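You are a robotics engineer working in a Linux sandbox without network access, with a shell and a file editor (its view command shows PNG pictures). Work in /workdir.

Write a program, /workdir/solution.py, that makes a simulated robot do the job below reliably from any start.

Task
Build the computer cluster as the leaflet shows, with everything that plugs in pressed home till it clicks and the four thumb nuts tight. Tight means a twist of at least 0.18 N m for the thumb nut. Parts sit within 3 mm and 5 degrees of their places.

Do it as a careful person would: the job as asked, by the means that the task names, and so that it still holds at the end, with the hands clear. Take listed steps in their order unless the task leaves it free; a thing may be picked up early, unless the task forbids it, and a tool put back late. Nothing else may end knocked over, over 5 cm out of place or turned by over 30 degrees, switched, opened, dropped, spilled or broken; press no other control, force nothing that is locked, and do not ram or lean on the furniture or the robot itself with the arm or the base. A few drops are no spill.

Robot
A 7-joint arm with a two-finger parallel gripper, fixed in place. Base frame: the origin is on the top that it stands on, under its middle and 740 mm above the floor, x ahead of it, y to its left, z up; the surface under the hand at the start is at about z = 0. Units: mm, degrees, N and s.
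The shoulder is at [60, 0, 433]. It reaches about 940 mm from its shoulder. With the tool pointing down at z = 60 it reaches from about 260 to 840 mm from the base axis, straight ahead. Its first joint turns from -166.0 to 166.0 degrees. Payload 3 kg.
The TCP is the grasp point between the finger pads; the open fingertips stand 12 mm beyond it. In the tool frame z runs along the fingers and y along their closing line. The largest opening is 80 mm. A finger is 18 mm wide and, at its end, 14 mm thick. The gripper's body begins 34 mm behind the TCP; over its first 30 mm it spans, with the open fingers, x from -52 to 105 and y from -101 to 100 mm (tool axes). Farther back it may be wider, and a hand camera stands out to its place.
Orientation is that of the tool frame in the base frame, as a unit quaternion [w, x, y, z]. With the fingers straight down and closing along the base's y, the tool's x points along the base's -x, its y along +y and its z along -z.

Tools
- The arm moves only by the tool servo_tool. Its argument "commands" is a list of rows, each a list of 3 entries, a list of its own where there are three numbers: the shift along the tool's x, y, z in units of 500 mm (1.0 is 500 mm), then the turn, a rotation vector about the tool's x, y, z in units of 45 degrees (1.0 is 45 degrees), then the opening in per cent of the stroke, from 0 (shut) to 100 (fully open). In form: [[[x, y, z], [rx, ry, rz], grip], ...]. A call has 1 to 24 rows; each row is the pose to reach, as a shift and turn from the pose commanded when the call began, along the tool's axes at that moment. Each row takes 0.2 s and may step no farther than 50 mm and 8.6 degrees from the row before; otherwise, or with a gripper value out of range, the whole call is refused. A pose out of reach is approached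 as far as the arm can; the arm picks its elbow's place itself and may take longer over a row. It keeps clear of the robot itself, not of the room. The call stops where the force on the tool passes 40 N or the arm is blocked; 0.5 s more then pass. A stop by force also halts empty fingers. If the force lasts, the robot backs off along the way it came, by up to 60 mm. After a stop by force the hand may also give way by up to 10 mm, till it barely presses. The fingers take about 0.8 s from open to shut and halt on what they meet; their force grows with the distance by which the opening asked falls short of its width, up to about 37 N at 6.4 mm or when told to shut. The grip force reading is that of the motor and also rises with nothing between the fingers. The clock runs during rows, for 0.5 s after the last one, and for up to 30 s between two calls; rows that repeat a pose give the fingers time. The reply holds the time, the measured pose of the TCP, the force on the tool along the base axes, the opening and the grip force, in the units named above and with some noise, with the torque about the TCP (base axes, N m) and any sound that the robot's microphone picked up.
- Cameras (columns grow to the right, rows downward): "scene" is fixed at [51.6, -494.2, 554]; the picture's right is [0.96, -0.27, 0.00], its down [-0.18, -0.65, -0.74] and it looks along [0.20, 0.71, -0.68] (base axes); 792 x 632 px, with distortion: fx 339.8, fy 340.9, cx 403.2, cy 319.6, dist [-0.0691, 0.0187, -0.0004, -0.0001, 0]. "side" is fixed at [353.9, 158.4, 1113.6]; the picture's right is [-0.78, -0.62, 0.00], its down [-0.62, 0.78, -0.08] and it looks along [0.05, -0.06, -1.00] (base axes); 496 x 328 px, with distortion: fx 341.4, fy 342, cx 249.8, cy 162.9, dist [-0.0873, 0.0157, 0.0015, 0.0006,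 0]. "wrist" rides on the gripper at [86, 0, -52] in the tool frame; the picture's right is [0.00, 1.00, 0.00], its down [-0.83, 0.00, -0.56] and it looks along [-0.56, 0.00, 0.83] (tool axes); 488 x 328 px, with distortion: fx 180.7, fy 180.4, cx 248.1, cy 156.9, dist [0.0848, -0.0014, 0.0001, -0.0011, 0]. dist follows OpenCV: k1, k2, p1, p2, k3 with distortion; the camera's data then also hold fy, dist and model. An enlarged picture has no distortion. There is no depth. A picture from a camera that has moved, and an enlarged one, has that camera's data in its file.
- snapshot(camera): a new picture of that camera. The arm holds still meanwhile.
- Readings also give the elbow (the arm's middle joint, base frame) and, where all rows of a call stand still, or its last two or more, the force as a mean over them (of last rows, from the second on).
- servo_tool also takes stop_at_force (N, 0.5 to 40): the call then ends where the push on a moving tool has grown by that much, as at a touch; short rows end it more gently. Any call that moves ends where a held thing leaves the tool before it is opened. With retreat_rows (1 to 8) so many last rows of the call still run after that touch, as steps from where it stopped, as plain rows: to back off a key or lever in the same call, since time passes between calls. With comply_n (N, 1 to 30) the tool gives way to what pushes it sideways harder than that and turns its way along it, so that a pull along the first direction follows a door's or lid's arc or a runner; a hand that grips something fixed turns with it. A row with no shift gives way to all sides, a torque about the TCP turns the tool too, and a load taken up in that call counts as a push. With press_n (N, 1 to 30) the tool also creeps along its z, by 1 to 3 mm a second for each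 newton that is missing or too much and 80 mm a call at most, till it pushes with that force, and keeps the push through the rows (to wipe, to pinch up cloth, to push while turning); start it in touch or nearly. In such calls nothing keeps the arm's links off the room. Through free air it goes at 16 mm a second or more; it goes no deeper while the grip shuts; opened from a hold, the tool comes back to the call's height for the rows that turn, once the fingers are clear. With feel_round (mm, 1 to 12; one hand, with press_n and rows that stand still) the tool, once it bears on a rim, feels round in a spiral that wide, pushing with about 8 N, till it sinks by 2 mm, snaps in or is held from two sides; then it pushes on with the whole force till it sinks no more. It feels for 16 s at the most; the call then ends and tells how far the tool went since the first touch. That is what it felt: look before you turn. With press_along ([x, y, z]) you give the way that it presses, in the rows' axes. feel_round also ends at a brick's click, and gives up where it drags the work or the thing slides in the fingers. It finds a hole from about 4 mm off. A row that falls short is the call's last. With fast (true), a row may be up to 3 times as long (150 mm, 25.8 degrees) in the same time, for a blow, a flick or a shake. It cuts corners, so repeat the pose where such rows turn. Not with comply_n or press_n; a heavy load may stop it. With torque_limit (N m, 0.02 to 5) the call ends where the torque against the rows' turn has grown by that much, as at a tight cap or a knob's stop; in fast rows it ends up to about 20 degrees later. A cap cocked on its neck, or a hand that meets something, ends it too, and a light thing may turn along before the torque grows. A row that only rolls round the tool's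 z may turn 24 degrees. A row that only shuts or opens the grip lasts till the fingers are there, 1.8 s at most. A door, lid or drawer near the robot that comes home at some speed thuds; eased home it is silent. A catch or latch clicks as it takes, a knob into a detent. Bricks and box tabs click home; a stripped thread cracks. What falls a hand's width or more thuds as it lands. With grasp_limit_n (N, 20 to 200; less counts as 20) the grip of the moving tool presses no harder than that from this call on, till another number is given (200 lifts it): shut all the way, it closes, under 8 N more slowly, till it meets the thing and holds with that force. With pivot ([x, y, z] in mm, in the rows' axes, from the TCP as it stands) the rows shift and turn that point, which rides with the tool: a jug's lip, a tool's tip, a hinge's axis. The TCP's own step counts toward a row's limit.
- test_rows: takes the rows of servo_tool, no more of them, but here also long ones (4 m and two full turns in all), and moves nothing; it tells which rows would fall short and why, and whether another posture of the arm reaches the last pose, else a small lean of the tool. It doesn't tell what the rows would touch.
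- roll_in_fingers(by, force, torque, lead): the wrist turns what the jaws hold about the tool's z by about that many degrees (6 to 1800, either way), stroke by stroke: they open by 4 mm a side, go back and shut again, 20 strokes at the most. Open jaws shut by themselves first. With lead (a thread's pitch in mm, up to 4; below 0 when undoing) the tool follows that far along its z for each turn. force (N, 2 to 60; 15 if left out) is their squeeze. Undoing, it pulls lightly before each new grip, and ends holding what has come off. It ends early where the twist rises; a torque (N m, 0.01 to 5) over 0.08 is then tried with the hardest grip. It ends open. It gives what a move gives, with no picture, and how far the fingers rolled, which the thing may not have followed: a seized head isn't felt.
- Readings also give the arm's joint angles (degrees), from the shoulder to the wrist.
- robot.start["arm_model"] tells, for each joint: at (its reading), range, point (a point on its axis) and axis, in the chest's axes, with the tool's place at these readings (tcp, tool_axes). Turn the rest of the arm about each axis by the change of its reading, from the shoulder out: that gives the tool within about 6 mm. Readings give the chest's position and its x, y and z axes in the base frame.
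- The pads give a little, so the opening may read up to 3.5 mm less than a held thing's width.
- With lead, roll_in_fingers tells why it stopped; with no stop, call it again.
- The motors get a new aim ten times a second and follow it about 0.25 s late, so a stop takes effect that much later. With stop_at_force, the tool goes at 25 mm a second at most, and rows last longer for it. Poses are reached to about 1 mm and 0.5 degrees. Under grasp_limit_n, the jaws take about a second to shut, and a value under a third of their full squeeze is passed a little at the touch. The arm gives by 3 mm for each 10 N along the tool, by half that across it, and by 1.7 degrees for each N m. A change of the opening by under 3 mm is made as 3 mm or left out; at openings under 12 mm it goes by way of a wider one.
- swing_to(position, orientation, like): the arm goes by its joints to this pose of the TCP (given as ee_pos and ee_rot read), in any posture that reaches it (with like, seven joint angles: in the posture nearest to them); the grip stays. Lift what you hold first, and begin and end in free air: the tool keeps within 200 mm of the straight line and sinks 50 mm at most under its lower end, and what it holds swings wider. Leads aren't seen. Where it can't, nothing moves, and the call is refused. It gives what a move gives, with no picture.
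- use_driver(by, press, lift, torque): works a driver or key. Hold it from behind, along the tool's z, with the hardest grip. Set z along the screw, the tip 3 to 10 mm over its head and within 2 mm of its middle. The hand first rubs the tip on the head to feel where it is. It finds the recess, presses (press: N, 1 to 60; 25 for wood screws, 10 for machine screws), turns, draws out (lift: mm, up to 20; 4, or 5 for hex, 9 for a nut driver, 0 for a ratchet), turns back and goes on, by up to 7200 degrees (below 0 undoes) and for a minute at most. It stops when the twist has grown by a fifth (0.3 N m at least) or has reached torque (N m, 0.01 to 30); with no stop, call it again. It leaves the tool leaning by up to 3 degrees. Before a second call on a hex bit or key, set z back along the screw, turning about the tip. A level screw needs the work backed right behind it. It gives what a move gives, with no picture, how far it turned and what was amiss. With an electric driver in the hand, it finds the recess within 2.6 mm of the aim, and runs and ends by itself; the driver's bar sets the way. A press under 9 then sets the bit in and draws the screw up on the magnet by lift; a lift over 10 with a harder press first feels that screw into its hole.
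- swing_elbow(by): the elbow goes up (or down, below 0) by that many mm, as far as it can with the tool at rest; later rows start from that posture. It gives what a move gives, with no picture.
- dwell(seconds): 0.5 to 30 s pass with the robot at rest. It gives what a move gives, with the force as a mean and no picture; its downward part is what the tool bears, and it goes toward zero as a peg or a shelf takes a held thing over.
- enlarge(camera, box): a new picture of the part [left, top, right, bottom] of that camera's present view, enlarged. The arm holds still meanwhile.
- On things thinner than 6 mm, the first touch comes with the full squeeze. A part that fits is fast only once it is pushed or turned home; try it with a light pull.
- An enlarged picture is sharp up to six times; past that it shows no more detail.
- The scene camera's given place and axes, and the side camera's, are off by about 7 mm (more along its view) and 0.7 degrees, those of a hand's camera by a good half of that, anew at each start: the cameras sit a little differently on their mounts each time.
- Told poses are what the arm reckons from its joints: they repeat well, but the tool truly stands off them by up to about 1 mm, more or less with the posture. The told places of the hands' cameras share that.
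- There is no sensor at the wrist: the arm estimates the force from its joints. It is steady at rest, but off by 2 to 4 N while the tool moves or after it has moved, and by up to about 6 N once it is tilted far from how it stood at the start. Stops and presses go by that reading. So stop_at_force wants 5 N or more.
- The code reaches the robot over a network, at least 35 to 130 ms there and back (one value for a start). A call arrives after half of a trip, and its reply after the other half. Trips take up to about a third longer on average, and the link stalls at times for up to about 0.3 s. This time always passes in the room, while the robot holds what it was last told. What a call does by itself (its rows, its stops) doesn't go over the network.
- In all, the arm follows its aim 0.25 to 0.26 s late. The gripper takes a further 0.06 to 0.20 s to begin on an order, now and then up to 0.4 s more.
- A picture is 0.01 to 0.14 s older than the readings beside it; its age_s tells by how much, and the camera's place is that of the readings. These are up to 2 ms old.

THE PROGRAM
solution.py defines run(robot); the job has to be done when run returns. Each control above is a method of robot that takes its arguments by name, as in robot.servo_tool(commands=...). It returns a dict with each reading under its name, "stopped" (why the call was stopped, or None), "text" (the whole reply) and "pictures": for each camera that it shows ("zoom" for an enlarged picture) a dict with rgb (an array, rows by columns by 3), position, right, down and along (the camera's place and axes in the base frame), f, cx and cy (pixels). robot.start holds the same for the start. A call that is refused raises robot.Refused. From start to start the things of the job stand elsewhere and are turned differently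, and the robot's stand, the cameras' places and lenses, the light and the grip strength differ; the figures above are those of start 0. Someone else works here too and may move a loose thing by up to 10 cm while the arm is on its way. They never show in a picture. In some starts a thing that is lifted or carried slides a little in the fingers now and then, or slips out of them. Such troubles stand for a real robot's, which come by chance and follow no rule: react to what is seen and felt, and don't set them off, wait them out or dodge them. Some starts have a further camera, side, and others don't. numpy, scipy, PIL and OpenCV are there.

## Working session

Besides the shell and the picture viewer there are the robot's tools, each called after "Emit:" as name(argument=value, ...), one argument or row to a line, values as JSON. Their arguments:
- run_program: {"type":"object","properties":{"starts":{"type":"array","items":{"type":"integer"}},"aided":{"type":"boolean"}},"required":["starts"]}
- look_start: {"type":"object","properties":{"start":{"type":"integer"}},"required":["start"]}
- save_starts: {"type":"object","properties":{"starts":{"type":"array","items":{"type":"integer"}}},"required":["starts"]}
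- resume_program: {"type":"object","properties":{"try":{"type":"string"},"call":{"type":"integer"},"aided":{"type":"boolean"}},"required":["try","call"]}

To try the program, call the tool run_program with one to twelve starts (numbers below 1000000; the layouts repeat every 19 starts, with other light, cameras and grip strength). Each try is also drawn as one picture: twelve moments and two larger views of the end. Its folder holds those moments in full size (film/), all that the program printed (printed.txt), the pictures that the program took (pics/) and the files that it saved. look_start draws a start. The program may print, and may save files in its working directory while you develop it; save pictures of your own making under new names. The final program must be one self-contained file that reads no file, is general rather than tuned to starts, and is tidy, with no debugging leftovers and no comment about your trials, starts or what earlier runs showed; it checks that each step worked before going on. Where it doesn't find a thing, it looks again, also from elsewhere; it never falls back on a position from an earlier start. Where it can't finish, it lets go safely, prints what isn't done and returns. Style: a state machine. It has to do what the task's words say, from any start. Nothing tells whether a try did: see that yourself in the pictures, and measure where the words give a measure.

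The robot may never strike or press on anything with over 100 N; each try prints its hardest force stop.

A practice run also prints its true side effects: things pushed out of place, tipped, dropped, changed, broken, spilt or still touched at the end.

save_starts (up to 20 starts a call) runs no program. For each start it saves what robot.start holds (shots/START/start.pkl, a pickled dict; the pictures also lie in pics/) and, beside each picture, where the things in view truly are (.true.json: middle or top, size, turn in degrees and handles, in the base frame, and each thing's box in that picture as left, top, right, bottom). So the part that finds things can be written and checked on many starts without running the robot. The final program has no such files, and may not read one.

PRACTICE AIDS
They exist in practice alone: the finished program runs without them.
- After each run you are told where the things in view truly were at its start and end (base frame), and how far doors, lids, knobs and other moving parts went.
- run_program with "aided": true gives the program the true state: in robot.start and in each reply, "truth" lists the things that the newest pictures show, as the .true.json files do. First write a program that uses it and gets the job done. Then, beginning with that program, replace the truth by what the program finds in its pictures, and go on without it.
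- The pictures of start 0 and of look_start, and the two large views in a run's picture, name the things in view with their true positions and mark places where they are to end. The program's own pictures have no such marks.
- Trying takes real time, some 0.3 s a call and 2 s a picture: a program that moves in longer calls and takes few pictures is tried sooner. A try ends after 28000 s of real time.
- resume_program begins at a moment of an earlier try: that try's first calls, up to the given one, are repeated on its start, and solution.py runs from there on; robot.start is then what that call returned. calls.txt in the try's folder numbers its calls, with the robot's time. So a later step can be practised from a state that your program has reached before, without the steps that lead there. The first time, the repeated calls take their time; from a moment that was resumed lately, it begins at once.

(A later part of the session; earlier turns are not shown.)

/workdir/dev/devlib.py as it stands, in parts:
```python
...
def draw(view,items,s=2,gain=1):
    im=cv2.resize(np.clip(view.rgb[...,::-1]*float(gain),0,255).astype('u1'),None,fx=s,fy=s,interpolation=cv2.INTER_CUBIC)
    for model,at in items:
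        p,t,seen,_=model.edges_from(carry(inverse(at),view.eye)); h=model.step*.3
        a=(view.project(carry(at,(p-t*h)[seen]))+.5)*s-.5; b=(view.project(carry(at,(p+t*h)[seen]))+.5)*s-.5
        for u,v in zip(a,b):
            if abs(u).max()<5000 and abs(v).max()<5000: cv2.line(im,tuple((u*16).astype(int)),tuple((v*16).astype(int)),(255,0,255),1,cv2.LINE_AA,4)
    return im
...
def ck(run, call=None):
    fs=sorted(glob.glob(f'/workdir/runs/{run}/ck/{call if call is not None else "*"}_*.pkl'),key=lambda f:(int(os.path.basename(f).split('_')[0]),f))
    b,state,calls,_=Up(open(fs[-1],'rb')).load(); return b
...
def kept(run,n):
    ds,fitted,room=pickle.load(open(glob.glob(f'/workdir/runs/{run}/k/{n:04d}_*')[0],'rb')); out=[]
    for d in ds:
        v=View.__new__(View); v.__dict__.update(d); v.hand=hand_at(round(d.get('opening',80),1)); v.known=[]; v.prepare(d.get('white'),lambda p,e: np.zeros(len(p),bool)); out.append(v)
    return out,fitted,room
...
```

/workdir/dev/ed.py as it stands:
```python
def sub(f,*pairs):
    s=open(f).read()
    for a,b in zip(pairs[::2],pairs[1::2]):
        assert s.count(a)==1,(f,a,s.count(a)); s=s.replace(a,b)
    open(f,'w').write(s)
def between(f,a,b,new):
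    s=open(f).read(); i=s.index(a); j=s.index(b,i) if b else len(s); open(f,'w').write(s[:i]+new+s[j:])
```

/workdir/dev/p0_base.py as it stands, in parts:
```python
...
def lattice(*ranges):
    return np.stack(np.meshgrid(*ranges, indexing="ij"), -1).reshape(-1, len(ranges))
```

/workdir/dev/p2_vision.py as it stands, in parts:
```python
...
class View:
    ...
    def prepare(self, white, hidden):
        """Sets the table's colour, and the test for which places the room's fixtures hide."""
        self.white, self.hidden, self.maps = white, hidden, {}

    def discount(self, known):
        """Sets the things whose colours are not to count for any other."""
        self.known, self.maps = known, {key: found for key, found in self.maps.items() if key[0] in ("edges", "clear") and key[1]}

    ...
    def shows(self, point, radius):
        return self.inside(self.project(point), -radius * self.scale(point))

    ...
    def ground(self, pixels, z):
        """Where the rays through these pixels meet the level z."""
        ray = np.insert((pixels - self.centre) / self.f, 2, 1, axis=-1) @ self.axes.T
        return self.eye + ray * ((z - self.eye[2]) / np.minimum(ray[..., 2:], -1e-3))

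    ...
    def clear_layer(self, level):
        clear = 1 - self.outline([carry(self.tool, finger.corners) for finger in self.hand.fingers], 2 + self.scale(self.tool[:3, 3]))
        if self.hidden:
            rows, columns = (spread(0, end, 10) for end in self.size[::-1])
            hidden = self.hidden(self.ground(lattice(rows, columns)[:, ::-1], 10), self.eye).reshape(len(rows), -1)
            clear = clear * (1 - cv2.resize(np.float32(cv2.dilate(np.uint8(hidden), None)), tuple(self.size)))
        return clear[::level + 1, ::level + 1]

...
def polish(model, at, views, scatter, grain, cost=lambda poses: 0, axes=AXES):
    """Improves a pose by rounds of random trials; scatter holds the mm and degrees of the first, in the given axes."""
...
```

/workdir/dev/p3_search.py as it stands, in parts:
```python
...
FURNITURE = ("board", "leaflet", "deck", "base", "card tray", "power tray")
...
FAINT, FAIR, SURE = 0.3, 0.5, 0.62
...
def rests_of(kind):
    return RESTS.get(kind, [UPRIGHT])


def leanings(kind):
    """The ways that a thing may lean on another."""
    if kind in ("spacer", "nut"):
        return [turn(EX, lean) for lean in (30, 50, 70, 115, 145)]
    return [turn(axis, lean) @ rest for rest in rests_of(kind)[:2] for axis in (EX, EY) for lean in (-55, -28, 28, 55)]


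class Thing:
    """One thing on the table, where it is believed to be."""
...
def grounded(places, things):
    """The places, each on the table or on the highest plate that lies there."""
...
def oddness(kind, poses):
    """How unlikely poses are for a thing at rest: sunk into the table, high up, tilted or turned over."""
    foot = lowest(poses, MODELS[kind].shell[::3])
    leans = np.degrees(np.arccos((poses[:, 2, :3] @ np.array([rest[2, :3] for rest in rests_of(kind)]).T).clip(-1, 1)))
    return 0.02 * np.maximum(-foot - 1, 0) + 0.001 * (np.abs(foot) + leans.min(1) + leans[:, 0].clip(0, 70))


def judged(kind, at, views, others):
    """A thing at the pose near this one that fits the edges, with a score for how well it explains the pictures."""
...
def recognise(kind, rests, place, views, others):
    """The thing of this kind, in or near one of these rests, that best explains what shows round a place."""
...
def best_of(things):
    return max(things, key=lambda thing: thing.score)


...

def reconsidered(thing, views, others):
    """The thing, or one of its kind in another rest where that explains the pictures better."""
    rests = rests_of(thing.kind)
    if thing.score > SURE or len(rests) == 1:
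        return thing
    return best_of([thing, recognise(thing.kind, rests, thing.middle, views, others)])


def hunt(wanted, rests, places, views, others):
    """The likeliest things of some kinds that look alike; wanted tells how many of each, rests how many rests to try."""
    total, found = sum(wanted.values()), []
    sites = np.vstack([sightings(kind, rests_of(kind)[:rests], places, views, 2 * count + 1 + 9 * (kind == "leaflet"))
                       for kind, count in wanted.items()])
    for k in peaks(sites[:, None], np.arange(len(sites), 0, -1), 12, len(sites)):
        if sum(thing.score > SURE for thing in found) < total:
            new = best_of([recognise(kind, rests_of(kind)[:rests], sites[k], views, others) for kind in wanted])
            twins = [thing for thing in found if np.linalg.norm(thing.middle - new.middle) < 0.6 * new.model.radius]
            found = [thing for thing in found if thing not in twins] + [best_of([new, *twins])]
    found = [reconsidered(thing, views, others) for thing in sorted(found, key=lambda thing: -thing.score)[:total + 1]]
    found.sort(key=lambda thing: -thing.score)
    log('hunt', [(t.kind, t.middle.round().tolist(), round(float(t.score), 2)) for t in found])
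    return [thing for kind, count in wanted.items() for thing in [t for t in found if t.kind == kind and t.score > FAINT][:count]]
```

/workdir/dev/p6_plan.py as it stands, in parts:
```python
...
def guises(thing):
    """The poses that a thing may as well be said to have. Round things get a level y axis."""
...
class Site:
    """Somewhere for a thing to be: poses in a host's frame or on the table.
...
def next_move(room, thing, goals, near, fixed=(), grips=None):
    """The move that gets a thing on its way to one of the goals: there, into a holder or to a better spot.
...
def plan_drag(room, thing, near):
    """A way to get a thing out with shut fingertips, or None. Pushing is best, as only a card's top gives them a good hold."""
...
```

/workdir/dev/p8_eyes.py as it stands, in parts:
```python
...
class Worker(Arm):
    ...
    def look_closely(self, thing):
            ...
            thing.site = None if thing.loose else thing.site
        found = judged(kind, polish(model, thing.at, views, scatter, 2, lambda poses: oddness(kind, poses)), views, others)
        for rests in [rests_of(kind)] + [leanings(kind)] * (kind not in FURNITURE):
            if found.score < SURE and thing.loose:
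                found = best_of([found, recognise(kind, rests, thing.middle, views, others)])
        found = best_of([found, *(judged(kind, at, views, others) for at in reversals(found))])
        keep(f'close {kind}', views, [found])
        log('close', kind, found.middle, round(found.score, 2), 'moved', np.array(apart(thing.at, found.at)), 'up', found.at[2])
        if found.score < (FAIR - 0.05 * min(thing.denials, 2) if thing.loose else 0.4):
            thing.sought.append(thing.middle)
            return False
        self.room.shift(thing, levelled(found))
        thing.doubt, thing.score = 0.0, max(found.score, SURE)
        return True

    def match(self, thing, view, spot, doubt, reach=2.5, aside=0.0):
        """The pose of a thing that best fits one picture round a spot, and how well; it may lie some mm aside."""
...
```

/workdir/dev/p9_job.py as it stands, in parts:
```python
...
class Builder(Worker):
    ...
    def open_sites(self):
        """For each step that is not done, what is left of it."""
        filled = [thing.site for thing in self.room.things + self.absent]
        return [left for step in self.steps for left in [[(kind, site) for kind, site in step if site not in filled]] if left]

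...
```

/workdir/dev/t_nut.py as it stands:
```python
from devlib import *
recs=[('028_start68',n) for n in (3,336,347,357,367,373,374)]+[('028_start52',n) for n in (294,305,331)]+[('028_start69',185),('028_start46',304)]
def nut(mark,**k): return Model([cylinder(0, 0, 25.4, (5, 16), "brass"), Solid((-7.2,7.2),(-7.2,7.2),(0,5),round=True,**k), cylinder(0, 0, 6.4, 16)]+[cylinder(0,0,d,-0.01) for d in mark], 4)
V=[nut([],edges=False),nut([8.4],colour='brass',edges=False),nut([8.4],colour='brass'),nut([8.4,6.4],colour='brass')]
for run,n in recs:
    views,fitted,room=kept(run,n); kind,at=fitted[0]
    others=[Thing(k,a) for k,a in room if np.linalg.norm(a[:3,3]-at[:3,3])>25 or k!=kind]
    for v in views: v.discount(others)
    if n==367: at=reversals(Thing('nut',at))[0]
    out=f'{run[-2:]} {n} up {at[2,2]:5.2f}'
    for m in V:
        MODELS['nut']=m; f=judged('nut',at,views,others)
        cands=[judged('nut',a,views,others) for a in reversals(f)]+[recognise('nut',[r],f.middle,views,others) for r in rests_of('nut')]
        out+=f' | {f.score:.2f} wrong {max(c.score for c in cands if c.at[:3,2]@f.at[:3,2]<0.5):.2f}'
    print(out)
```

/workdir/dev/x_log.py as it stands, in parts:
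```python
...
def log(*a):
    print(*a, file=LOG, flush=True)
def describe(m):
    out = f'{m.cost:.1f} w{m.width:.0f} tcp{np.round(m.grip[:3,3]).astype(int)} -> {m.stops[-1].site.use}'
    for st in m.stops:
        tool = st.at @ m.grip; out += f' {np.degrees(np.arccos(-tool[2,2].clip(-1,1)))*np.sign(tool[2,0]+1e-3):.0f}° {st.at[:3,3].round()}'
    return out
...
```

```bash
cd /workdir/dev; cat > /tmp/e1.py <<'E'
from ed import *
sub('p3_search.py', '''    return 0.02 * np.maximum(-foot - 1, 0) + 0.001 * (np.abs(foot) + leans.min(1) + leans[:, 0].clip(0, 70))
''', '''    return 0.02 * np.maximum(-foot - 1, 0) + 0.001 * (np.abs(foot) + leans.min(1) + leans[:, 0].clip(0, 15 if kind == "nut" else 70))
''')
between('p3_search.py', 'def reconsidered(', 'def hunt(', '''def reconsidered(thing, views, others):
    """The thing, or one of its kind that rests or leans in another way where that explains the pictures better."""
    for rests in (rests_of(thing.kind), leanings(thing.kind)):
        if thing.score < SURE and thing.kind not in FURNITURE:
            thing = best_of([thing, recognise(thing.kind, rests, thing.middle, views, others)])
    return thing


''')
sub('p2_vision.py', "self.ground(lattice(rows, columns)[:, ::-1], 10)", "self.ground(lattice(rows, columns)[:, ::-1], 45)")
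E
PYTHONPATH=. python3 /tmp/e1.py; sed -i 's/^V=.*/V=[MODELS["nut"]]/' t_nut.py; python3 t_nut.py; cat > t_44.py <<'E'
from devlib import *
b=ck('028_start44'); 
ims=[]
for n in (119,120):
    views,fitted,things=kept('028_start44',n); kind,at=fitted[0]
    room=copy(b.room); room.things=[Thing(k,a) for k,a in things if k!='blue']
    for v in views: v.prepare(v.white,room.hidden); v.discount(room.things)
    t0=time.time()
    if n==119:
        mid=Thing(kind,at).middle
        def places(step):
            p=room.places(step); return grounded(p[np.linalg.norm((p-mid)[:,:2],axis=1)<190],room.things)
        f=hunt({'blue':1},6,places,views,room.things)[0]
    else:
        print('from hunt',judged('blue',polish(f.model,f.at,views,(3,3,3,5,5,5),2,lambda p:oddness('blue',p)),views,room.things).score)
        f=reconsidered(judged('blue',at,views,room.things),views,room.things)
    print(n,f.score,f.middle,f.at[2],time.time()-t0)
    ims+=[draw(v,[(f.model,f.at)],1) for v in views if v.shows(f.middle,0)][:2]
cv2.imwrite('/workdir/pics/k.png',np.hstack(ims))
E
python3 t_44.py
```

```text
68 3 up  0.74 | 0.76 wrong 0.55
68 336 up  1.00 | 0.85 wrong 0.58
68 347 up  1.00 | 0.76 wrong 0.56
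68 357 up  1.00 | 0.71 wrong 0.52
68 367 up -0.02 | 0.53 wrong 0.44
68 373 up -1.00 | 0.65 wrong 0.58
68 374 up -1.00 | 0.69 wrong 0.60
52 294 up  1.00 | 0.74 wrong 0.58
52 305 up  1.00 | 0.78 wrong 0.58
52 331 up  0.88 | 0.76 wrong 0.56
69 185 up  1.00 | 0.75 wrong 0.55
46 304 up  1.00 | 0.73 wrong 0.52
hunt [('blue', [512.0, 119.0, 22.0], 0.54), ('blue', [512.0, 120.0, 22.0], 0.53)]
119 0.5378269229890688 [511.96 119.48  22.25] [-0.53 -0.85 -0.   24.55] 7.712810039520264
from hunt 0.5422816655822482
120 0.541528955026199 [512.53 119.37  22.71] [-0.54 -0.84  0.   24.95] 1.4938087463378906
```

View /workdir/pics/k.png

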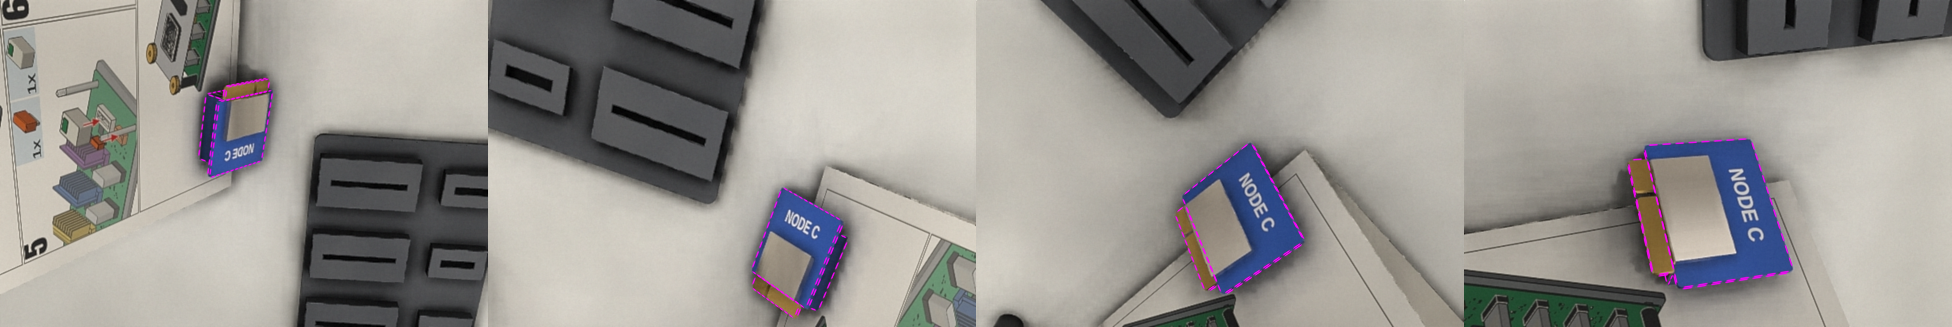

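```bash
cd /workdir/dev; cat > /tmp/e1.py <<'E'
from ed import *
sub('p8_eyes.py', '''        if found.score < (FAIR - 0.05 * min(thing.denials, 2) if thing.loose else 0.4):
''', '''        if found.score < (FAIR - 0.02 * min(thing.denials, 2) - 0.6 * oddness(kind, found.at[None])[0] if thing.loose else 0.4):
''')
E
PYTHONPATH=. python3 /tmp/e1.py; grep -n "== search_near" ../runs/028_start44/log.txt | cut -c1-40 | head -4; grep -n "== search_near" ../runs/028_start59/log.txt | cut -c1-40 | tail -3; cat >> t_44.py <<'E'
import re
def at_state(run,state,k): return ck(run,[int(m[1]) for l in open(f'/workdir/runs/{run}/log.txt') for m in [re.match(f'== {state} call (\\d+)',l)] if m][k])
def trial(b,f):
    room=b.room; f.doubt=0; room.things.append(f); goals=[s for k,s in b.open_sites()[0] if k==f.kind][:1]
    for o in room.things: o.doubt=0 if o.loose else o.doubt
    t0=time.time(); m=next_move(room,f,goals,b.q,(f,)); print(m and describe(m),m and [o.kind for s in m.stops for o in s.blockers],time.time()-t0)
    if not m:
        why(room,f,[Site("here",None,guises(f))],8); d=plan_drag(room,f,b.q); print(d and (d.length,d.on_top))
b=at_state('028_start44','search_near',2); print([t.kind for t in b.lost]); trial(b,f)
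views,fitted,things=kept('028_start59',295)
b=ck('028_start59',1605); print([t.kind for t in b.lost]); trial(b,Thing(*fitted[0]))
E
python3 t_44.py | tail -n +5
```

```text
78:== search_near call 155 t 168 wall 73
169:== search_near call 295 t 349 wall 1
468:== search_near call 765 t 917 wall 1
621:== search_near call 1208 t 1296 wall
282:== search_near call 518 t 635 wall 1
832:== search_near call 1372 t 1650 wall
978:== search_near call 1605 t 1921 wall
['blue']
None None 2.261651039123535
grips 11501 fam 88
grips 11501 fam 88
1.8 w36 [ 5. -5. 18.] | tilt 3 eff 0.2 {'leaflet': -21.2, 'blue': -3.5} | tilt 3 eff 0.2 {'leaflet': -21.2, 'blue': -3.5}
1.8 w36 [ 5. -5. 18.] | tilt 3 eff inf {'leaflet': -38.9, 'blue': -3.5} | tilt 3 eff inf {'leaflet': -38.9, 'blue': -3.5}
1.8 w36 [ 4. -5. 18.] | tilt 2 eff 0.1 {'leaflet': -25.9, 'blue': -3.5} | tilt 2 eff 0.1 {'leaflet': -25.9, 'blue': -3.5}
1.8 w36 [ 4. -5. 18.] | tilt 2 eff inf {'leaflet': -38.3, 'blue': -3.5} | tilt 2 eff inf {'leaflet': -38.3, 'blue': -3.5}
1.8 w36 [ 5. -5. 18.] | tilt 8 eff inf {'leaflet': -40.0, 'blue': -3.5} | tilt 8 eff inf {'leaflet': -40.0, 'blue': -3.5}
1.8 w36 [ 5. -5. 18.] | tilt 8 eff 0.2 {'leaflet': -15.0, 'blue': -3.5} | tilt 8 eff 0.2 {'leaflet': -15.0, 'blue': -3.5}
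1.8 w36 [ 5. -5. 18.] | tilt 7 eff 0.1 {'leaflet': -28.9, 'blue': -3.5} | tilt 7 eff 0.1 {'leaflet': -28.9, 'blue': -3.5}
1.8 w36 [ 5. -5. 18.] | tilt 7 eff inf {'leaflet': -39.9, 'blue': -3.5} | tilt 7 eff inf {'leaflet': -39.9, 'blue': -3.5}
(np.float64(110.00000000000004), True)
['power']
2.2 w38 tcp[-2  0 31] -> goal 5° [298.  66.  35.] 5° [297.  67.  27.] [] 0.8374786376953125
```

```bash
cd /workdir/dev; ls; wc -l p*.py; cat build.py
```

```text
bak024
bak027
bak028
build.py
calib0.py
devlib.py
ed.py
exp_lib.py
grid.py
kin0.py
leaflet.png
lg.sh
meas.py
old
p0_base.py
p1_models.py
p2_vision.py
p3_search.py
p4_body.py
p5_room.py
p6_plan.py
p7_arm.py
p8_eyes.py
p9_job.py
rp.sh
rq.sh
shape.py
sheet.py
t_42.py
t_44.py
t_48.py
t_59.py
t_air.py
t_all.py
t_aloft.py
t_bd.py
t_big.py
t_body.py
t_cam.py
t_cam2.py
t_ck.py
t_close.py
t_corner.py
t_dbg.py
t_drag.py
t_flip.py
t_fresh.py
t_imp.py
t_imp2.py
t_ins.py
t_k.py
t_k2.py
t_leaf.py
t_leaf2.py
t_lean.py
t_lf2.py
t_nut.py
t_nut2.py
t_p4.py
t_plan.py
t_push.py
t_push2.py
t_rt.py
t_rt2.py
t_search.py
t_show.py
t_sim.py
t_st.py
t_sw.py
t_sw2.py
t_table.py
t_top.py
t_tune.py
t_tune2.py
t_under.py
t_wall.py
topv.py
x8.npy
x_deck.py
x_exp.py
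x_log.py
x_order.py
x_survey.py
x_wide.py
z.py
z2.py
   100 p0_base.py
   267 p1_models.py
   344 p2_vision.py
   199 p3_search.py
   167 p4_body.py
   262 p5_room.py
   370 p6_plan.py
    99 p7_arm.py
   216 p8_eyes.py
   480 p9_job.py
  2504 total
import glob,sys,os,re
os.chdir(os.path.dirname(os.path.abspath(__file__)))
src=''.join(open(f).read() for f in sorted(glob.glob('p[0-9]_*.py')))
if 'final' in sys.argv: src=re.sub(r'(?m)^ *(log|keep|mark)\(.*\n','',src)
else:
    for extra in sys.argv[1:]+['x_log.py']: src+='\n\n'+(f"RESUME = {tuple(extra.split(':'))}" if ':' in extra else open(extra).read())
open('../solution.py','w').write(src.rstrip()+'\n')
compile(src,'solution.py','exec'); print(len(src.splitlines()),'lines')
```

```bash
cd /workdir/dev; cat p9_job.py
```

```text
# ----------------------------------------------------------------------------- the job

STOCK = [{"deck": 1}, {"base": 1}, {"card tray": 1}, {"power tray": 1}, *({colour: 1} for colour in CARD_COLOURS),
         {"nut": 4}, {"fuse": 1}, {"drive": 4, "power": 1}, {"spacer": 4}]
SPACER_FOOT = BOARD_SEAT + BOARD_TOP
DECK_FOOT = SPACER_FOOT + 60
NUT_FOOT = DECK_FOOT + DECK_TOP
STATIONS = [[(x, -170) for x in (300, 0, -300)], [(x, -330) for x in (-450, -150, 150, 450)], [(x, 0) for x in (480, 280, -280, -480)]]
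LOOKOUTS = [(400, 100, 0), (350, -250, 0), (250, 400, 0)]
PITCH, THREAD_START, RUN_DOWN, TIGHT = 1.0, 7.0, 2250, 0.2
LAST_JOINT = np.eye(7)[6]
ROLL_READING = "joints allow a turn about the tool's z of"
PATIENCE = 60


def leaflet_steps(room):
    """The steps in their order, each a list of a kind of part and its site."""
    def socket(kind, place):
        return kind, Site("goal", board, shift(*place, SOCKET_TOP) @ alike(kind), -MODELS[kind].lo[2])

    def on_studs(kind, at):
        return kind, Site("goal", base, at @ alike(kind), STUD_TOP - at[2, 3], roll=15 * (kind == "nut"))

    (base,), (board,) = room.of("base"), room.of("board")
    side = max(HALF_TURNS, key=lambda side: (base.at @ side)[:, 1] @ room.table[:, 1])
    return [[on_studs("board", side @ shift(z=BOARD_SEAT))],
            [socket(colour, place) for colour, place in CARD_SOCKETS.items()],
            [socket("drive", place) for place in DRIVE_SOCKETS],
            [socket("fuse", FUSE_SOCKET)], [socket("power", POWER_SOCKET)],
            [on_studs("spacer", shift(*stud, SPACER_FOOT)) for stud in STUDS],
            [on_studs("deck", shift(z=DECK_FOOT))],
            [on_studs("nut", shift(*stud, NUT_FOOT)) for stud in STUDS]]


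class Builder(Worker):
    """The state machine. Each state is a method that gives the next one."""

    def __init__(self, robot):
        super().__init__(robot)
        self.steps, self.thing, self.goals, self.move, self.stop = [], None, [], None, None
        self.calibrated, self.first_views, self.lost, self.crowd, self.flaws = False, [], [], [], []
        self.surveys, self.searches, self.attempts, self.misses, self.troubles, self.balks = 0, 0, 0, 0, 0, Counter()

    def run(self, state):
        while state:
            mark(self, state)
            try:
                state = state()
            except (Fault, self.robot.Refused) as fault:
                log('FAULT', fault)
                self.troubles += 1
                state = self.recover if self.troubles < PATIENCE + 20 else None
        self.report()

    # --- learning where things are

    def rise(self):
        self.glide(moved(self.tool, 100 * EZ))
        return self.choose

    def balance(self, views):
        self.white = table_colour(views)
        for view in views:
            view.prepare(self.white, self.room.hidden)
        return views

    def find_leaflet(self):
        """The leaflet shows where the table is."""
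        self.first_views = self.survey(np.array(LOOKOUTS[self.troubles % len(LOOKOUTS)]), 2, self.room.places(25), 2000)
        if not self.first_views or not self.find({"leaflet": 1}, self.balance(self.first_views)):
            raise Fault("the leaflet was not seen")
        if self.place_leaflet() < 0.42 - 0.02 * self.troubles:
            self.room.things, self.room.table = self.room.of("stand"), None
            raise Fault("the leaflet was not seen well")
        return self.choose

    def place_leaflet(self):
        """Fits the leaflet to the first pictures. Its printed cells repeat, so it may stand one aside. Gives its score."""
        room, (leaflet,) = self.room, self.room.of("leaflet")
        for along, across, yaw in ((101, 8, 2.5), (8, 8, 2.5), (4, 4, 1.2)):
            room.guess_table()
            starts = [room.table @ flat(*offset) @ inverse(room.table) @ leaflet.at
                      for offset in lattice([-along, 0, along], [-across, 0, across], [0], [-yaw, 0, yaw])]
            found = best_of([judged("leaflet", at, self.first_views, []) for at in starts])
            leaflet.at, leaflet.score = found.at, found.score
        log('leaflet', leaflet.at[:3, 3], heading(leaflet.at[:, 0]), leaflet.score)
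        room.guess_table()
        return leaflet.score

    def survey_table(self):
        """Pictures of the whole table, from other stations each time."""
        stations = STATIONS[self.surveys % len(STATIONS)]
        self.surveys += 1
        return [view for station in stations for view in self.survey(carry(self.room.table, [*station, 0]), 5, self.room.places(25))]

    def take_stock(self):
        """Finds the board, calibrates the camera on it, and then finds all the rest."""
        self.room.things = self.room.of("stand", "leaflet")
        views = self.balance(self.survey_table())
        for view in views:
            view.discount(self.room.things)
        if not any(map(self.calibrate, sightings("board", [UPRIGHT], self.room.places, views, 1))):
            raise Fault("the board was not seen well")
        self.calibrated = True
        for view in views + self.first_views:
            view.aim(self.mount)
        self.place_leaflet()
        self.room.of("leaflet")[0].doubt, self.first_views = DOUBT / 2, []
        self.room.fit_table(views)
        for wanted in STOCK:
            self.find(wanted, views, 2 if "spacer" in wanted else 1)
        return self.choose

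    def missing(self):
        """How many things of each kind aren't known."""
        return sum(map(Counter, STOCK), Counter(board=1)) - Counter(thing.kind for thing in self.room.things)

    def search_table(self):
        self.searches += 1
        views = self.survey_table()
        for kind, count in self.missing().items():
            self.find({kind: count}, views, len(rests_of(kind)))
        return self.choose

    def search_near(self):
        """Looks for a thing round where it was last. One that is fixed and doesn't show elsewhere is still there."""
        def places(step):
            found = self.room.places(step)
            return found[np.linalg.norm((found - middle)[:, :2], axis=1) < 190]

        thing = self.lost[-1]
        middle, aside = thing.middle, 90 * unit(np.cross(EZ, thing.middle - self.chain.shoulder))
        views = [view for station in (middle - aside, middle + aside) for view in self.survey(station, 5, places(25))]
        self.lost.pop()
        keep(f'near {thing.kind}', views, [thing])
        if not self.find({thing.kind: 1}, views, len(rests_of(thing.kind)), places) and not thing.loose:
            self.absent.remove(thing)
            self.room.things.append(thing)
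            thing.doubt = 0.0
        return self.choose

    def lose(self, thing):
        """Takes a thing out of the room. If it was really seen there, it will be looked for near by."""
        self.room.things.remove(thing)
        self.absent.append(thing)
        self.lost += [thing] * int(thing.score > FAIR and thing.denials < 2 or not thing.loose)
        self.troubles += 1

    def inspect(self):
        if not self.look_closely(self.thing):
            self.lose(self.thing)
        return self.choose

    # --- deciding

    def open_sites(self):
        """For each step that is not done, what is left of it."""
        filled = [thing.site for thing in self.room.things + self.absent]
        return [left for step in self.steps for left in [[(kind, site) for kind, site in step if site not in filled]] if left]

    def choose(self):
        """Finds what to do next: to look for something, or to move a part of the present step or what is in its way."""
        room = self.room
        if self.steps and not self.open_sites() or self.troubles > PATIENCE:
            return self.finish
        if not self.calibrated:
            return self.take_stock if room.of("leaflet") else self.find_leaflet
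        if self.lost:
            return self.search_near
        self.thing = next((thing for thing in room.things if thing.loose and thing.score < 0.55), None)
        if self.thing:
            return self.inspect
        if self.missing() and self.surveys < 2:
            return self.search_table
        parts = []
        if room.of("base") and room.of("board"):
            if not self.steps:
                self.steps = leaflet_steps(room)
                self.crowd = [thing for thing in room.near(room.of("base")[0], 70) if thing.loose and thing.kind != "board"]
            if self.crowd:
                return self.clear_base
            parts = [thing for thing in room.of(*dict(self.open_sites()[0])) if thing.loose]
            parts.sort(key=lambda part: (len(part.failed) // 2, not part.site, len(room.over(part)), -part.moves, part.doubt, -part.score))
            state = next(filter(None, map(self.prepare, parts)), None)
            if state:
                return state
        if self.missing() and self.searches < len(STATIONS):
            return self.search_table
        self.thing = next((thing for thing in room.things if thing.doubt and thing.kind not in ("stand", "leaflet")), None)
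        return self.inspect if self.thing else next(filter(None, map(self.prepare_drag, parts)), self.uncover)

    def clear_base(self):
        """Before building, gets a part away from the base if the cluster would leave no room to take it."""
        thing = self.crowd[-1]
        if thing in self.room.things and thing.moves < 3 and cornered(self.room, thing, self.q):
            log('CORNERED', thing.kind, thing.middle)
            state = self.prepare(thing, aside=True) or self.prepare_drag(thing)
            if state:
                return state
        self.crowd.pop()
        return self.choose

    def prepare_drag(self, thing):
        self.thing, self.move = thing, not thing.site and thing.drags < 8 and plan_drag(self.room, thing, self.q)
        return self.drag if self.move else None

    def drag(self):
        """Drags or pushes a part that can't be taken where it lies some way aside."""
        thing, ((above, _, start, *_, end), q, on_top, _) = self.thing, self.move
        log('DRAG', thing.kind, on_top, start[:3, 2:].T, (end - start)[:3, 3])
        thing.drags += 1
        self.set_jaws(0)
        self.travel(above, q)
        if not self.glide(moved(start, 3 * on_top * EZ), 10, stop_at_force=8)["stopped"] and apart(self.tool, start)[0] < 8:
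            if on_top:
                self.press(8, 8)
            how = dict(press_n=8, press_along=self.downward()) if on_top else dict(stop_at_force=15)
            self.glide(moved(self.tool, (end - start)[:3, 3]), 5, **how)
            thing.at = moved(thing.at, (self.tool - start)[:3, 3] * [1, 1, 0])
        self.glide(moved(self.tool, HOVER / 2 * EZ), 15)
        self.distrust([thing, *self.room.near(thing, 20)])
        return self.inspect

    def uncover(self):
        """While something is missing, moves the things that lie highest, as it may be under them."""
        covers = [thing for thing in self.room.things if thing.loose and not thing.moves and not thing.site and self.missing()]
        covers.sort(key=lambda thing: -np.sort(thing.corners[:, 2])[3])
        state = next(filter(None, (self.prepare(thing, aside=True) for thing in covers[:4])), None)
        self.searches = len(STATIONS) - 1
        return state or self.finish

    def prepare(self, thing, waiting=(), aside=False):
        """The state that gets a thing on its way, or first deals with what hinders that. None if there is none."""
        room, waiting = self.room, (*waiting, thing)
        if thing.doubt:
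            self.thing = thing
            return self.inspect
        for other in room.over(thing):
            state = other not in waiting and self.prepare(other, waiting)
            if state:
                return state
        goals = [] if aside else [site for kind, site in self.open_sites()[0] if kind == thing.kind][:1]
        while len(waiting) < 7:
            move = next_move(room, thing, goals, self.q, waiting)
            if not move:
                break
            host = move.stops[1].site.host
            if host and room.uppermost(host).doubt:
                return self.prepare(room.uppermost(host))
            blockers = [other for stop in move.stops for other in stop.blockers]
            if not blockers:
                self.thing, self.goals, self.move = thing, goals, move
                return self.pick
            state = self.prepare(blockers[0], waiting)
            if state:
                return state
            waiting += (blockers[0],)
        return None

    # --- moving a thing

    def hover(self, at, grip, height):
        tool = at @ grip
        return moved(tool, way_up(tool) * height)

    def pick(self):
        thing, (_, grip, self.width, (start, self.stop)) = self.thing, self.move
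        log('PICK', thing.kind, describe(self.move))
        thing.at, self.attempts, self.misses = start.at, 0, 0
        thing.failed.append(grip)
        self.set_jaws(self.width + 2 * PLAY)
        self.travel(self.hover(thing.at, grip, HOVER), start.q)
        blind = self.room.hidden(thing.corners, (self.tool @ self.seat)[:3, 3]).mean() > 0.5
        at, support = (thing.at, 1.0) if blind else self.glance(thing, (2, 2, 0.3, 0.3, 0.3, 2))
        if support < 0.33 or np.linalg.norm(carry(at, thing.model.middle) - thing.middle) > 3.5:
            raise Fault(f"the {thing.kind} is not where it was")
        self.settle(self.hover(at, grip, 22), stop_at_force=10)
        if self.glide(at @ grip, rest=1, stop_at_force=10)["stopped"] and apart(self.tool, at @ grip)[0] < 5:
            self.glide(self.hover(at, grip, 1), 2, 1, stop_at_force=10)
        if apart(self.tool, at @ grip)[0] > 2.5:
            raise Fault(f"the fingers did not get round the {thing.kind}")
        off = twist(inverse(at @ grip) @ self.tool)
        log('at grip', off)
        self.set_jaws(0)
        self.distrust(self.room.near(thing, 4))
        thing.site, self.load = None, (thing, grip @ untwist(off * [1, 0, 1, 0, 1, 0]))
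        if abs(self.opening - self.width + 1) > 3:
            raise Fault(f"the fingers did not close on the {thing.kind}")
        self.note_load(self.load_picture(), 0.05)
        return self.lift

    def lift(self):
        start = self.tool
        for by in self.room.way_aloft(start, way_up(start) * HOVER, self.opening, self.load):
            self.glide(moved(start, by), 10)
        view = self.load_picture()
        slid = self.track_load(view)
        self.note_load(view)
        return self.replan if slid else self.bring

    def distrust(self, things):
        for thing in things:
            thing.doubt = DOUBT if thing.loose else thing.doubt

    def replan(self):
        """Finds where the thing in the hand can go as it is held now; after some attempts it is only put down."""
        thing, grip = self.load
        self.attempts += 1
        sure = not any(self.room.uppermost(site.host).doubt for site in self.goals)
        goals = self.goals if sure and self.attempts < 5 and self.troubles <= PATIENCE else []
        move = next_move(self.room, thing, goals, self.q, self.room.things, Grips([grip], [self.width], [0.0], [0]))
        if not move or self.attempts > 7:
            self.stop = Stop(Site("table", None, []), moved(thing.at, -thing.corners[:, 2].min() * EZ), self.q, [])
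            return self.put_down
        self.stop, = move.stops
        log('REPLAN', thing.kind, describe(move))
        return self.bring

    def bring(self):
        site = self.stop.site
        self.travel(self.hover(self.stop.at, self.load[1], site.depth + HOVER), self.stop.q)
        if site.host:
            return self.align
        return self.replan if self.track_load() and self.attempts < 7 else self.put_down

    def put_down(self):
        thing, grip = self.load
        if not self.glide(self.hover(self.stop.at, grip, 8), 20, stop_at_force=8)["stopped"]:
            self.glide(self.hover(self.stop.at, grip, -0.5 - 15 * bool(thing.doubt)), 2, stop_at_force=6)
        if thing.kind in FURNITURE and self.standoff() > 3:
            self.press(10, 24)
        thing.moves += 1
        return self.release

    def align(self):
        """Closes in on the site, with the load and the host in the same camera's view."""
        room, thing, site = self.room, self.load[0], self.stop.site
        plate, doubt = room.uppermost(site.host), (1.5, 1.5, 0.4, 0.1, 0.1, 0.5)
        local = min(site.local, key=lambda local: np.abs(site.host.at @ local - self.stop.at).sum())
        span = np.maximum(thing.model.hi - thing.model.middle, 30) + 10
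        for height in (25, 4):
            self.settle(site.host.at @ local @ shift(z=site.depth + height) @ self.load[1], stop_at_force=10)
            if self.track_load():
                return self.replan
            around = carry(site.host.at @ local, lattice([-span[0], span[0]], [-span[1], span[1]], [0, site.depth]))
            view, spot = self.picture_of(around), around.mean(0)
            if height > 20:
                at, support = self.match(plate, view, spot, doubt, aside=4)
                if support < 0.43 and self.balks[site] < 2:
                    self.balks[site] += 1
                    plate.doubt = DOUBT
                    raise Fault(f"the {plate.kind} is not where it was")
                room.shift(plate, at if support > 0.4 else plate.at)
            if height < 20 or plate is not site.host:
                at, support = self.match(site.host, view, spot, doubt, 1.5)
                room.shift(site.host, at if support > 0.4 else site.host.at)
        self.stop = self.stop._replace(at=site.host.at @ local)
        return self.insert

    def standoff(self):
        """How high the load is above its site."""
        log('   standoff', twist(inverse(self.stop.at) @ self.tool @ inverse(self.load[1]))[:3], self.reply['force'])
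        return (inverse(self.stop.at) @ self.tool @ inverse(self.load[1]))[2, 3]

    def clicked(self):
        return any(sound in self.reply.get("heard", "") for sound in ("snap", "click"))

    def insert(self):
        """Lowers the load into its site, feels for the opening if it meets the rim, and presses a plug home."""
        (thing, grip), site = self.load, self.stop.site
        plug = site.use == "goal" and thing.kind in PLUGS
        rim = 2.5 if plug else THREAD_START if thing.kind == "nut" else 1.5
        self.settle(self.stop.at @ shift(z=site.depth + 2) @ grip, stop_at_force=10)
        self.glide(self.stop.at @ grip, 2, stop_at_force=6)
        self.check_load()
        if self.standoff() > rim:
            self.press(28 if plug else 10, 4, feel_round=3)
            log('felt', self.reply.get('the tool went since the first touch'))
        if thing.kind in FURNITURE and rim < self.standoff() < site.depth - 5:
            self.press(8, 24)
        for force in (26, 30) * plug:
            if not self.clicked() and -2 < self.standoff() < site.depth - 1:
                self.press(force, 12)
        self.check_load()
        home = self.clicked() if plug else self.standoff() < rim + 0.5
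        if site.use == "holder":
            self.track_load()
        if not home or thing.doubt:
            self.misses += 1
            self.glide(self.stop.at @ shift(z=site.depth + 30) @ grip, 5)
            self.room.uppermost(site.host).doubt = DOUBT * (self.misses > 1)
            thing.doubt = DOUBT if self.misses > 1 else thing.doubt
            raise Fault(f"the {thing.kind} did not go in")
        thing.site = site
        return self.tighten if thing.kind == "nut" else self.release

    def roll_room(self, way):
        """How far the last joint alone can roll the hand, one way or the other."""
        rolls, told = np.arange(5, 330, 5), np.max(way * np.array(self.reply.get(ROLL_READING, (90, -90))))
        q = self.q + way * np.outer(rolls, LAST_JOINT)
        things = [thing for thing in self.room.things if thing.root is not self.load[0].root]
        gaps = self.room.hand_gaps(self.chain.tool(q), self.width + 2 * PLAY, things, 12)
        free = np.min([gaps.pop(None) + 15, self.chain.margin(q), told - rolls, *gaps.values()], axis=0) >= 3
        return way * rolls[free.cumprod() > 0].max(initial=5)

    def tighten(self):
        """Runs the nut down by strokes of the last joint, and turns on till three strokes in a row meet the twist at once."""
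        def twirl(roll, turned):
            if not self.swing(axis @ turn(EZ, roll) @ shift(z=min(turned / 360 * PITCH, height)), q + roll * LAST_JOINT, 0):
                ends[int(roll > 0)] *= 0.8

        q, height, ends, turned, stalls = self.q, self.standoff(), [self.roll_room(-1), self.roll_room(1)], 0.0, 0
        axis = pointing(np.r_[(self.tool @ inverse(self.load[1]))[:2, 3], self.tool[2, 3]], heading(-self.tool[:, 0]))
        log('ends', ends, self.reply.get(ROLL_READING))
        for _ in range(90):
            roll = self.q[6] - q[6]
            if turned < RUN_DOWN - 5:
                stroke = min(ends[1] - roll, RUN_DOWN - turned)
                twirl(roll + stroke, turned + stroke)
                gained = self.q[6] - q[6] - roll
            else:
                gained = self.roll(min(ends[1] - roll, 60), torque_limit=TIGHT)
                stalls = stalls + 1 if self.reply["stopped"] and gained < 20 else 0
            turned += gained
            log('stroke', round(gained), round(turned), stalls, self.reply['torque'][2], self.reply['force'], self.tool[:3, 3] - axis[:3, 3])
            if stalls > 2 or turned > 1.5 * RUN_DOWN:
                break
            self.set_jaws(self.width + 2 * PLAY)
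            twirl(max(ends[0], min(-60, ends[1] - RUN_DOWN + turned)), turned)
            self.set_jaws(0)
            self.check_load()
        self.flaws += ["a thumb nut did not come tight"] * (stalls < 3)
        return self.release

    def release(self):
        (thing, grip), site = self.load, self.stop.site
        thing.at, self.load = self.stop.at if thing.site else self.tool @ inverse(grip), None
        self.set_jaws(self.width + 2 * site.play)
        log('opened', twist(inverse(self.stop.at @ grip) @ self.tool)[:3], self.reply['force'])
        self.glide(moved(self.tool, way_up(self.tool) * (site.depth + HOVER)), 15)
        thing.doubt = DOUBT if thing.loose or thing.kind in FURNITURE else 0.0
        if site.use == "holder":
            thing.at = thing.at @ shift(z=-DROP)
            at, support = self.glance(thing, (1.5, 1.5, 0.5, 1, 1, 2))
            plain = support > 0.5 and not self.attempts and abs(grip[1, 1]) > 0.9
            thing.at, thing.doubt = (at, 0.0) if plain else (thing.at, DOUBT)
        if any(kind == "deck" for step in self.open_sites()[:1] for kind, _ in step):
            self.room.of("board")[0].doubt = DOUBT
        if site.host and self.attempts < 4:
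            thing.failed, self.searches = thing.failed[:-1], 0
        return self.choose

    def recover(self):
        """Backs away, and distrusts what was known of the thing in work."""
        if self.load and abs(self.opening - self.width + 1) > 3:
            thing, grip = self.load
            thing.at, thing.site, self.load = self.tool @ inverse(grip), None, None
            self.lose(thing)
            self.distrust(other for other in self.room.things if other.distance(thing.middle * [1, 1, 0]) < 60)
            self.set_jaws(max(self.opening, self.width) + 2 * PLAY)
        self.rise_to_air()
        if self.load:
            self.track_load(doubt=3)
            return self.replan
        self.distrust([self.thing] if self.thing else [])
        return self.choose

    def finish(self):
        self.rise_to_air()

    def report(self):
        left = Counter(kind for step in self.open_sites() for kind, _ in step)
        flaws = self.flaws + [f"{count} x {kind} not built in" for kind, count in left.items()]
        flaws += ["the board or the base was not found"] * (not self.steps)
        print("Not done: " + "; ".join(flaws) if flaws else "The cluster is built.")


def run(robot):
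    builder = Builder(robot)
    builder.run(builder.rise)
```

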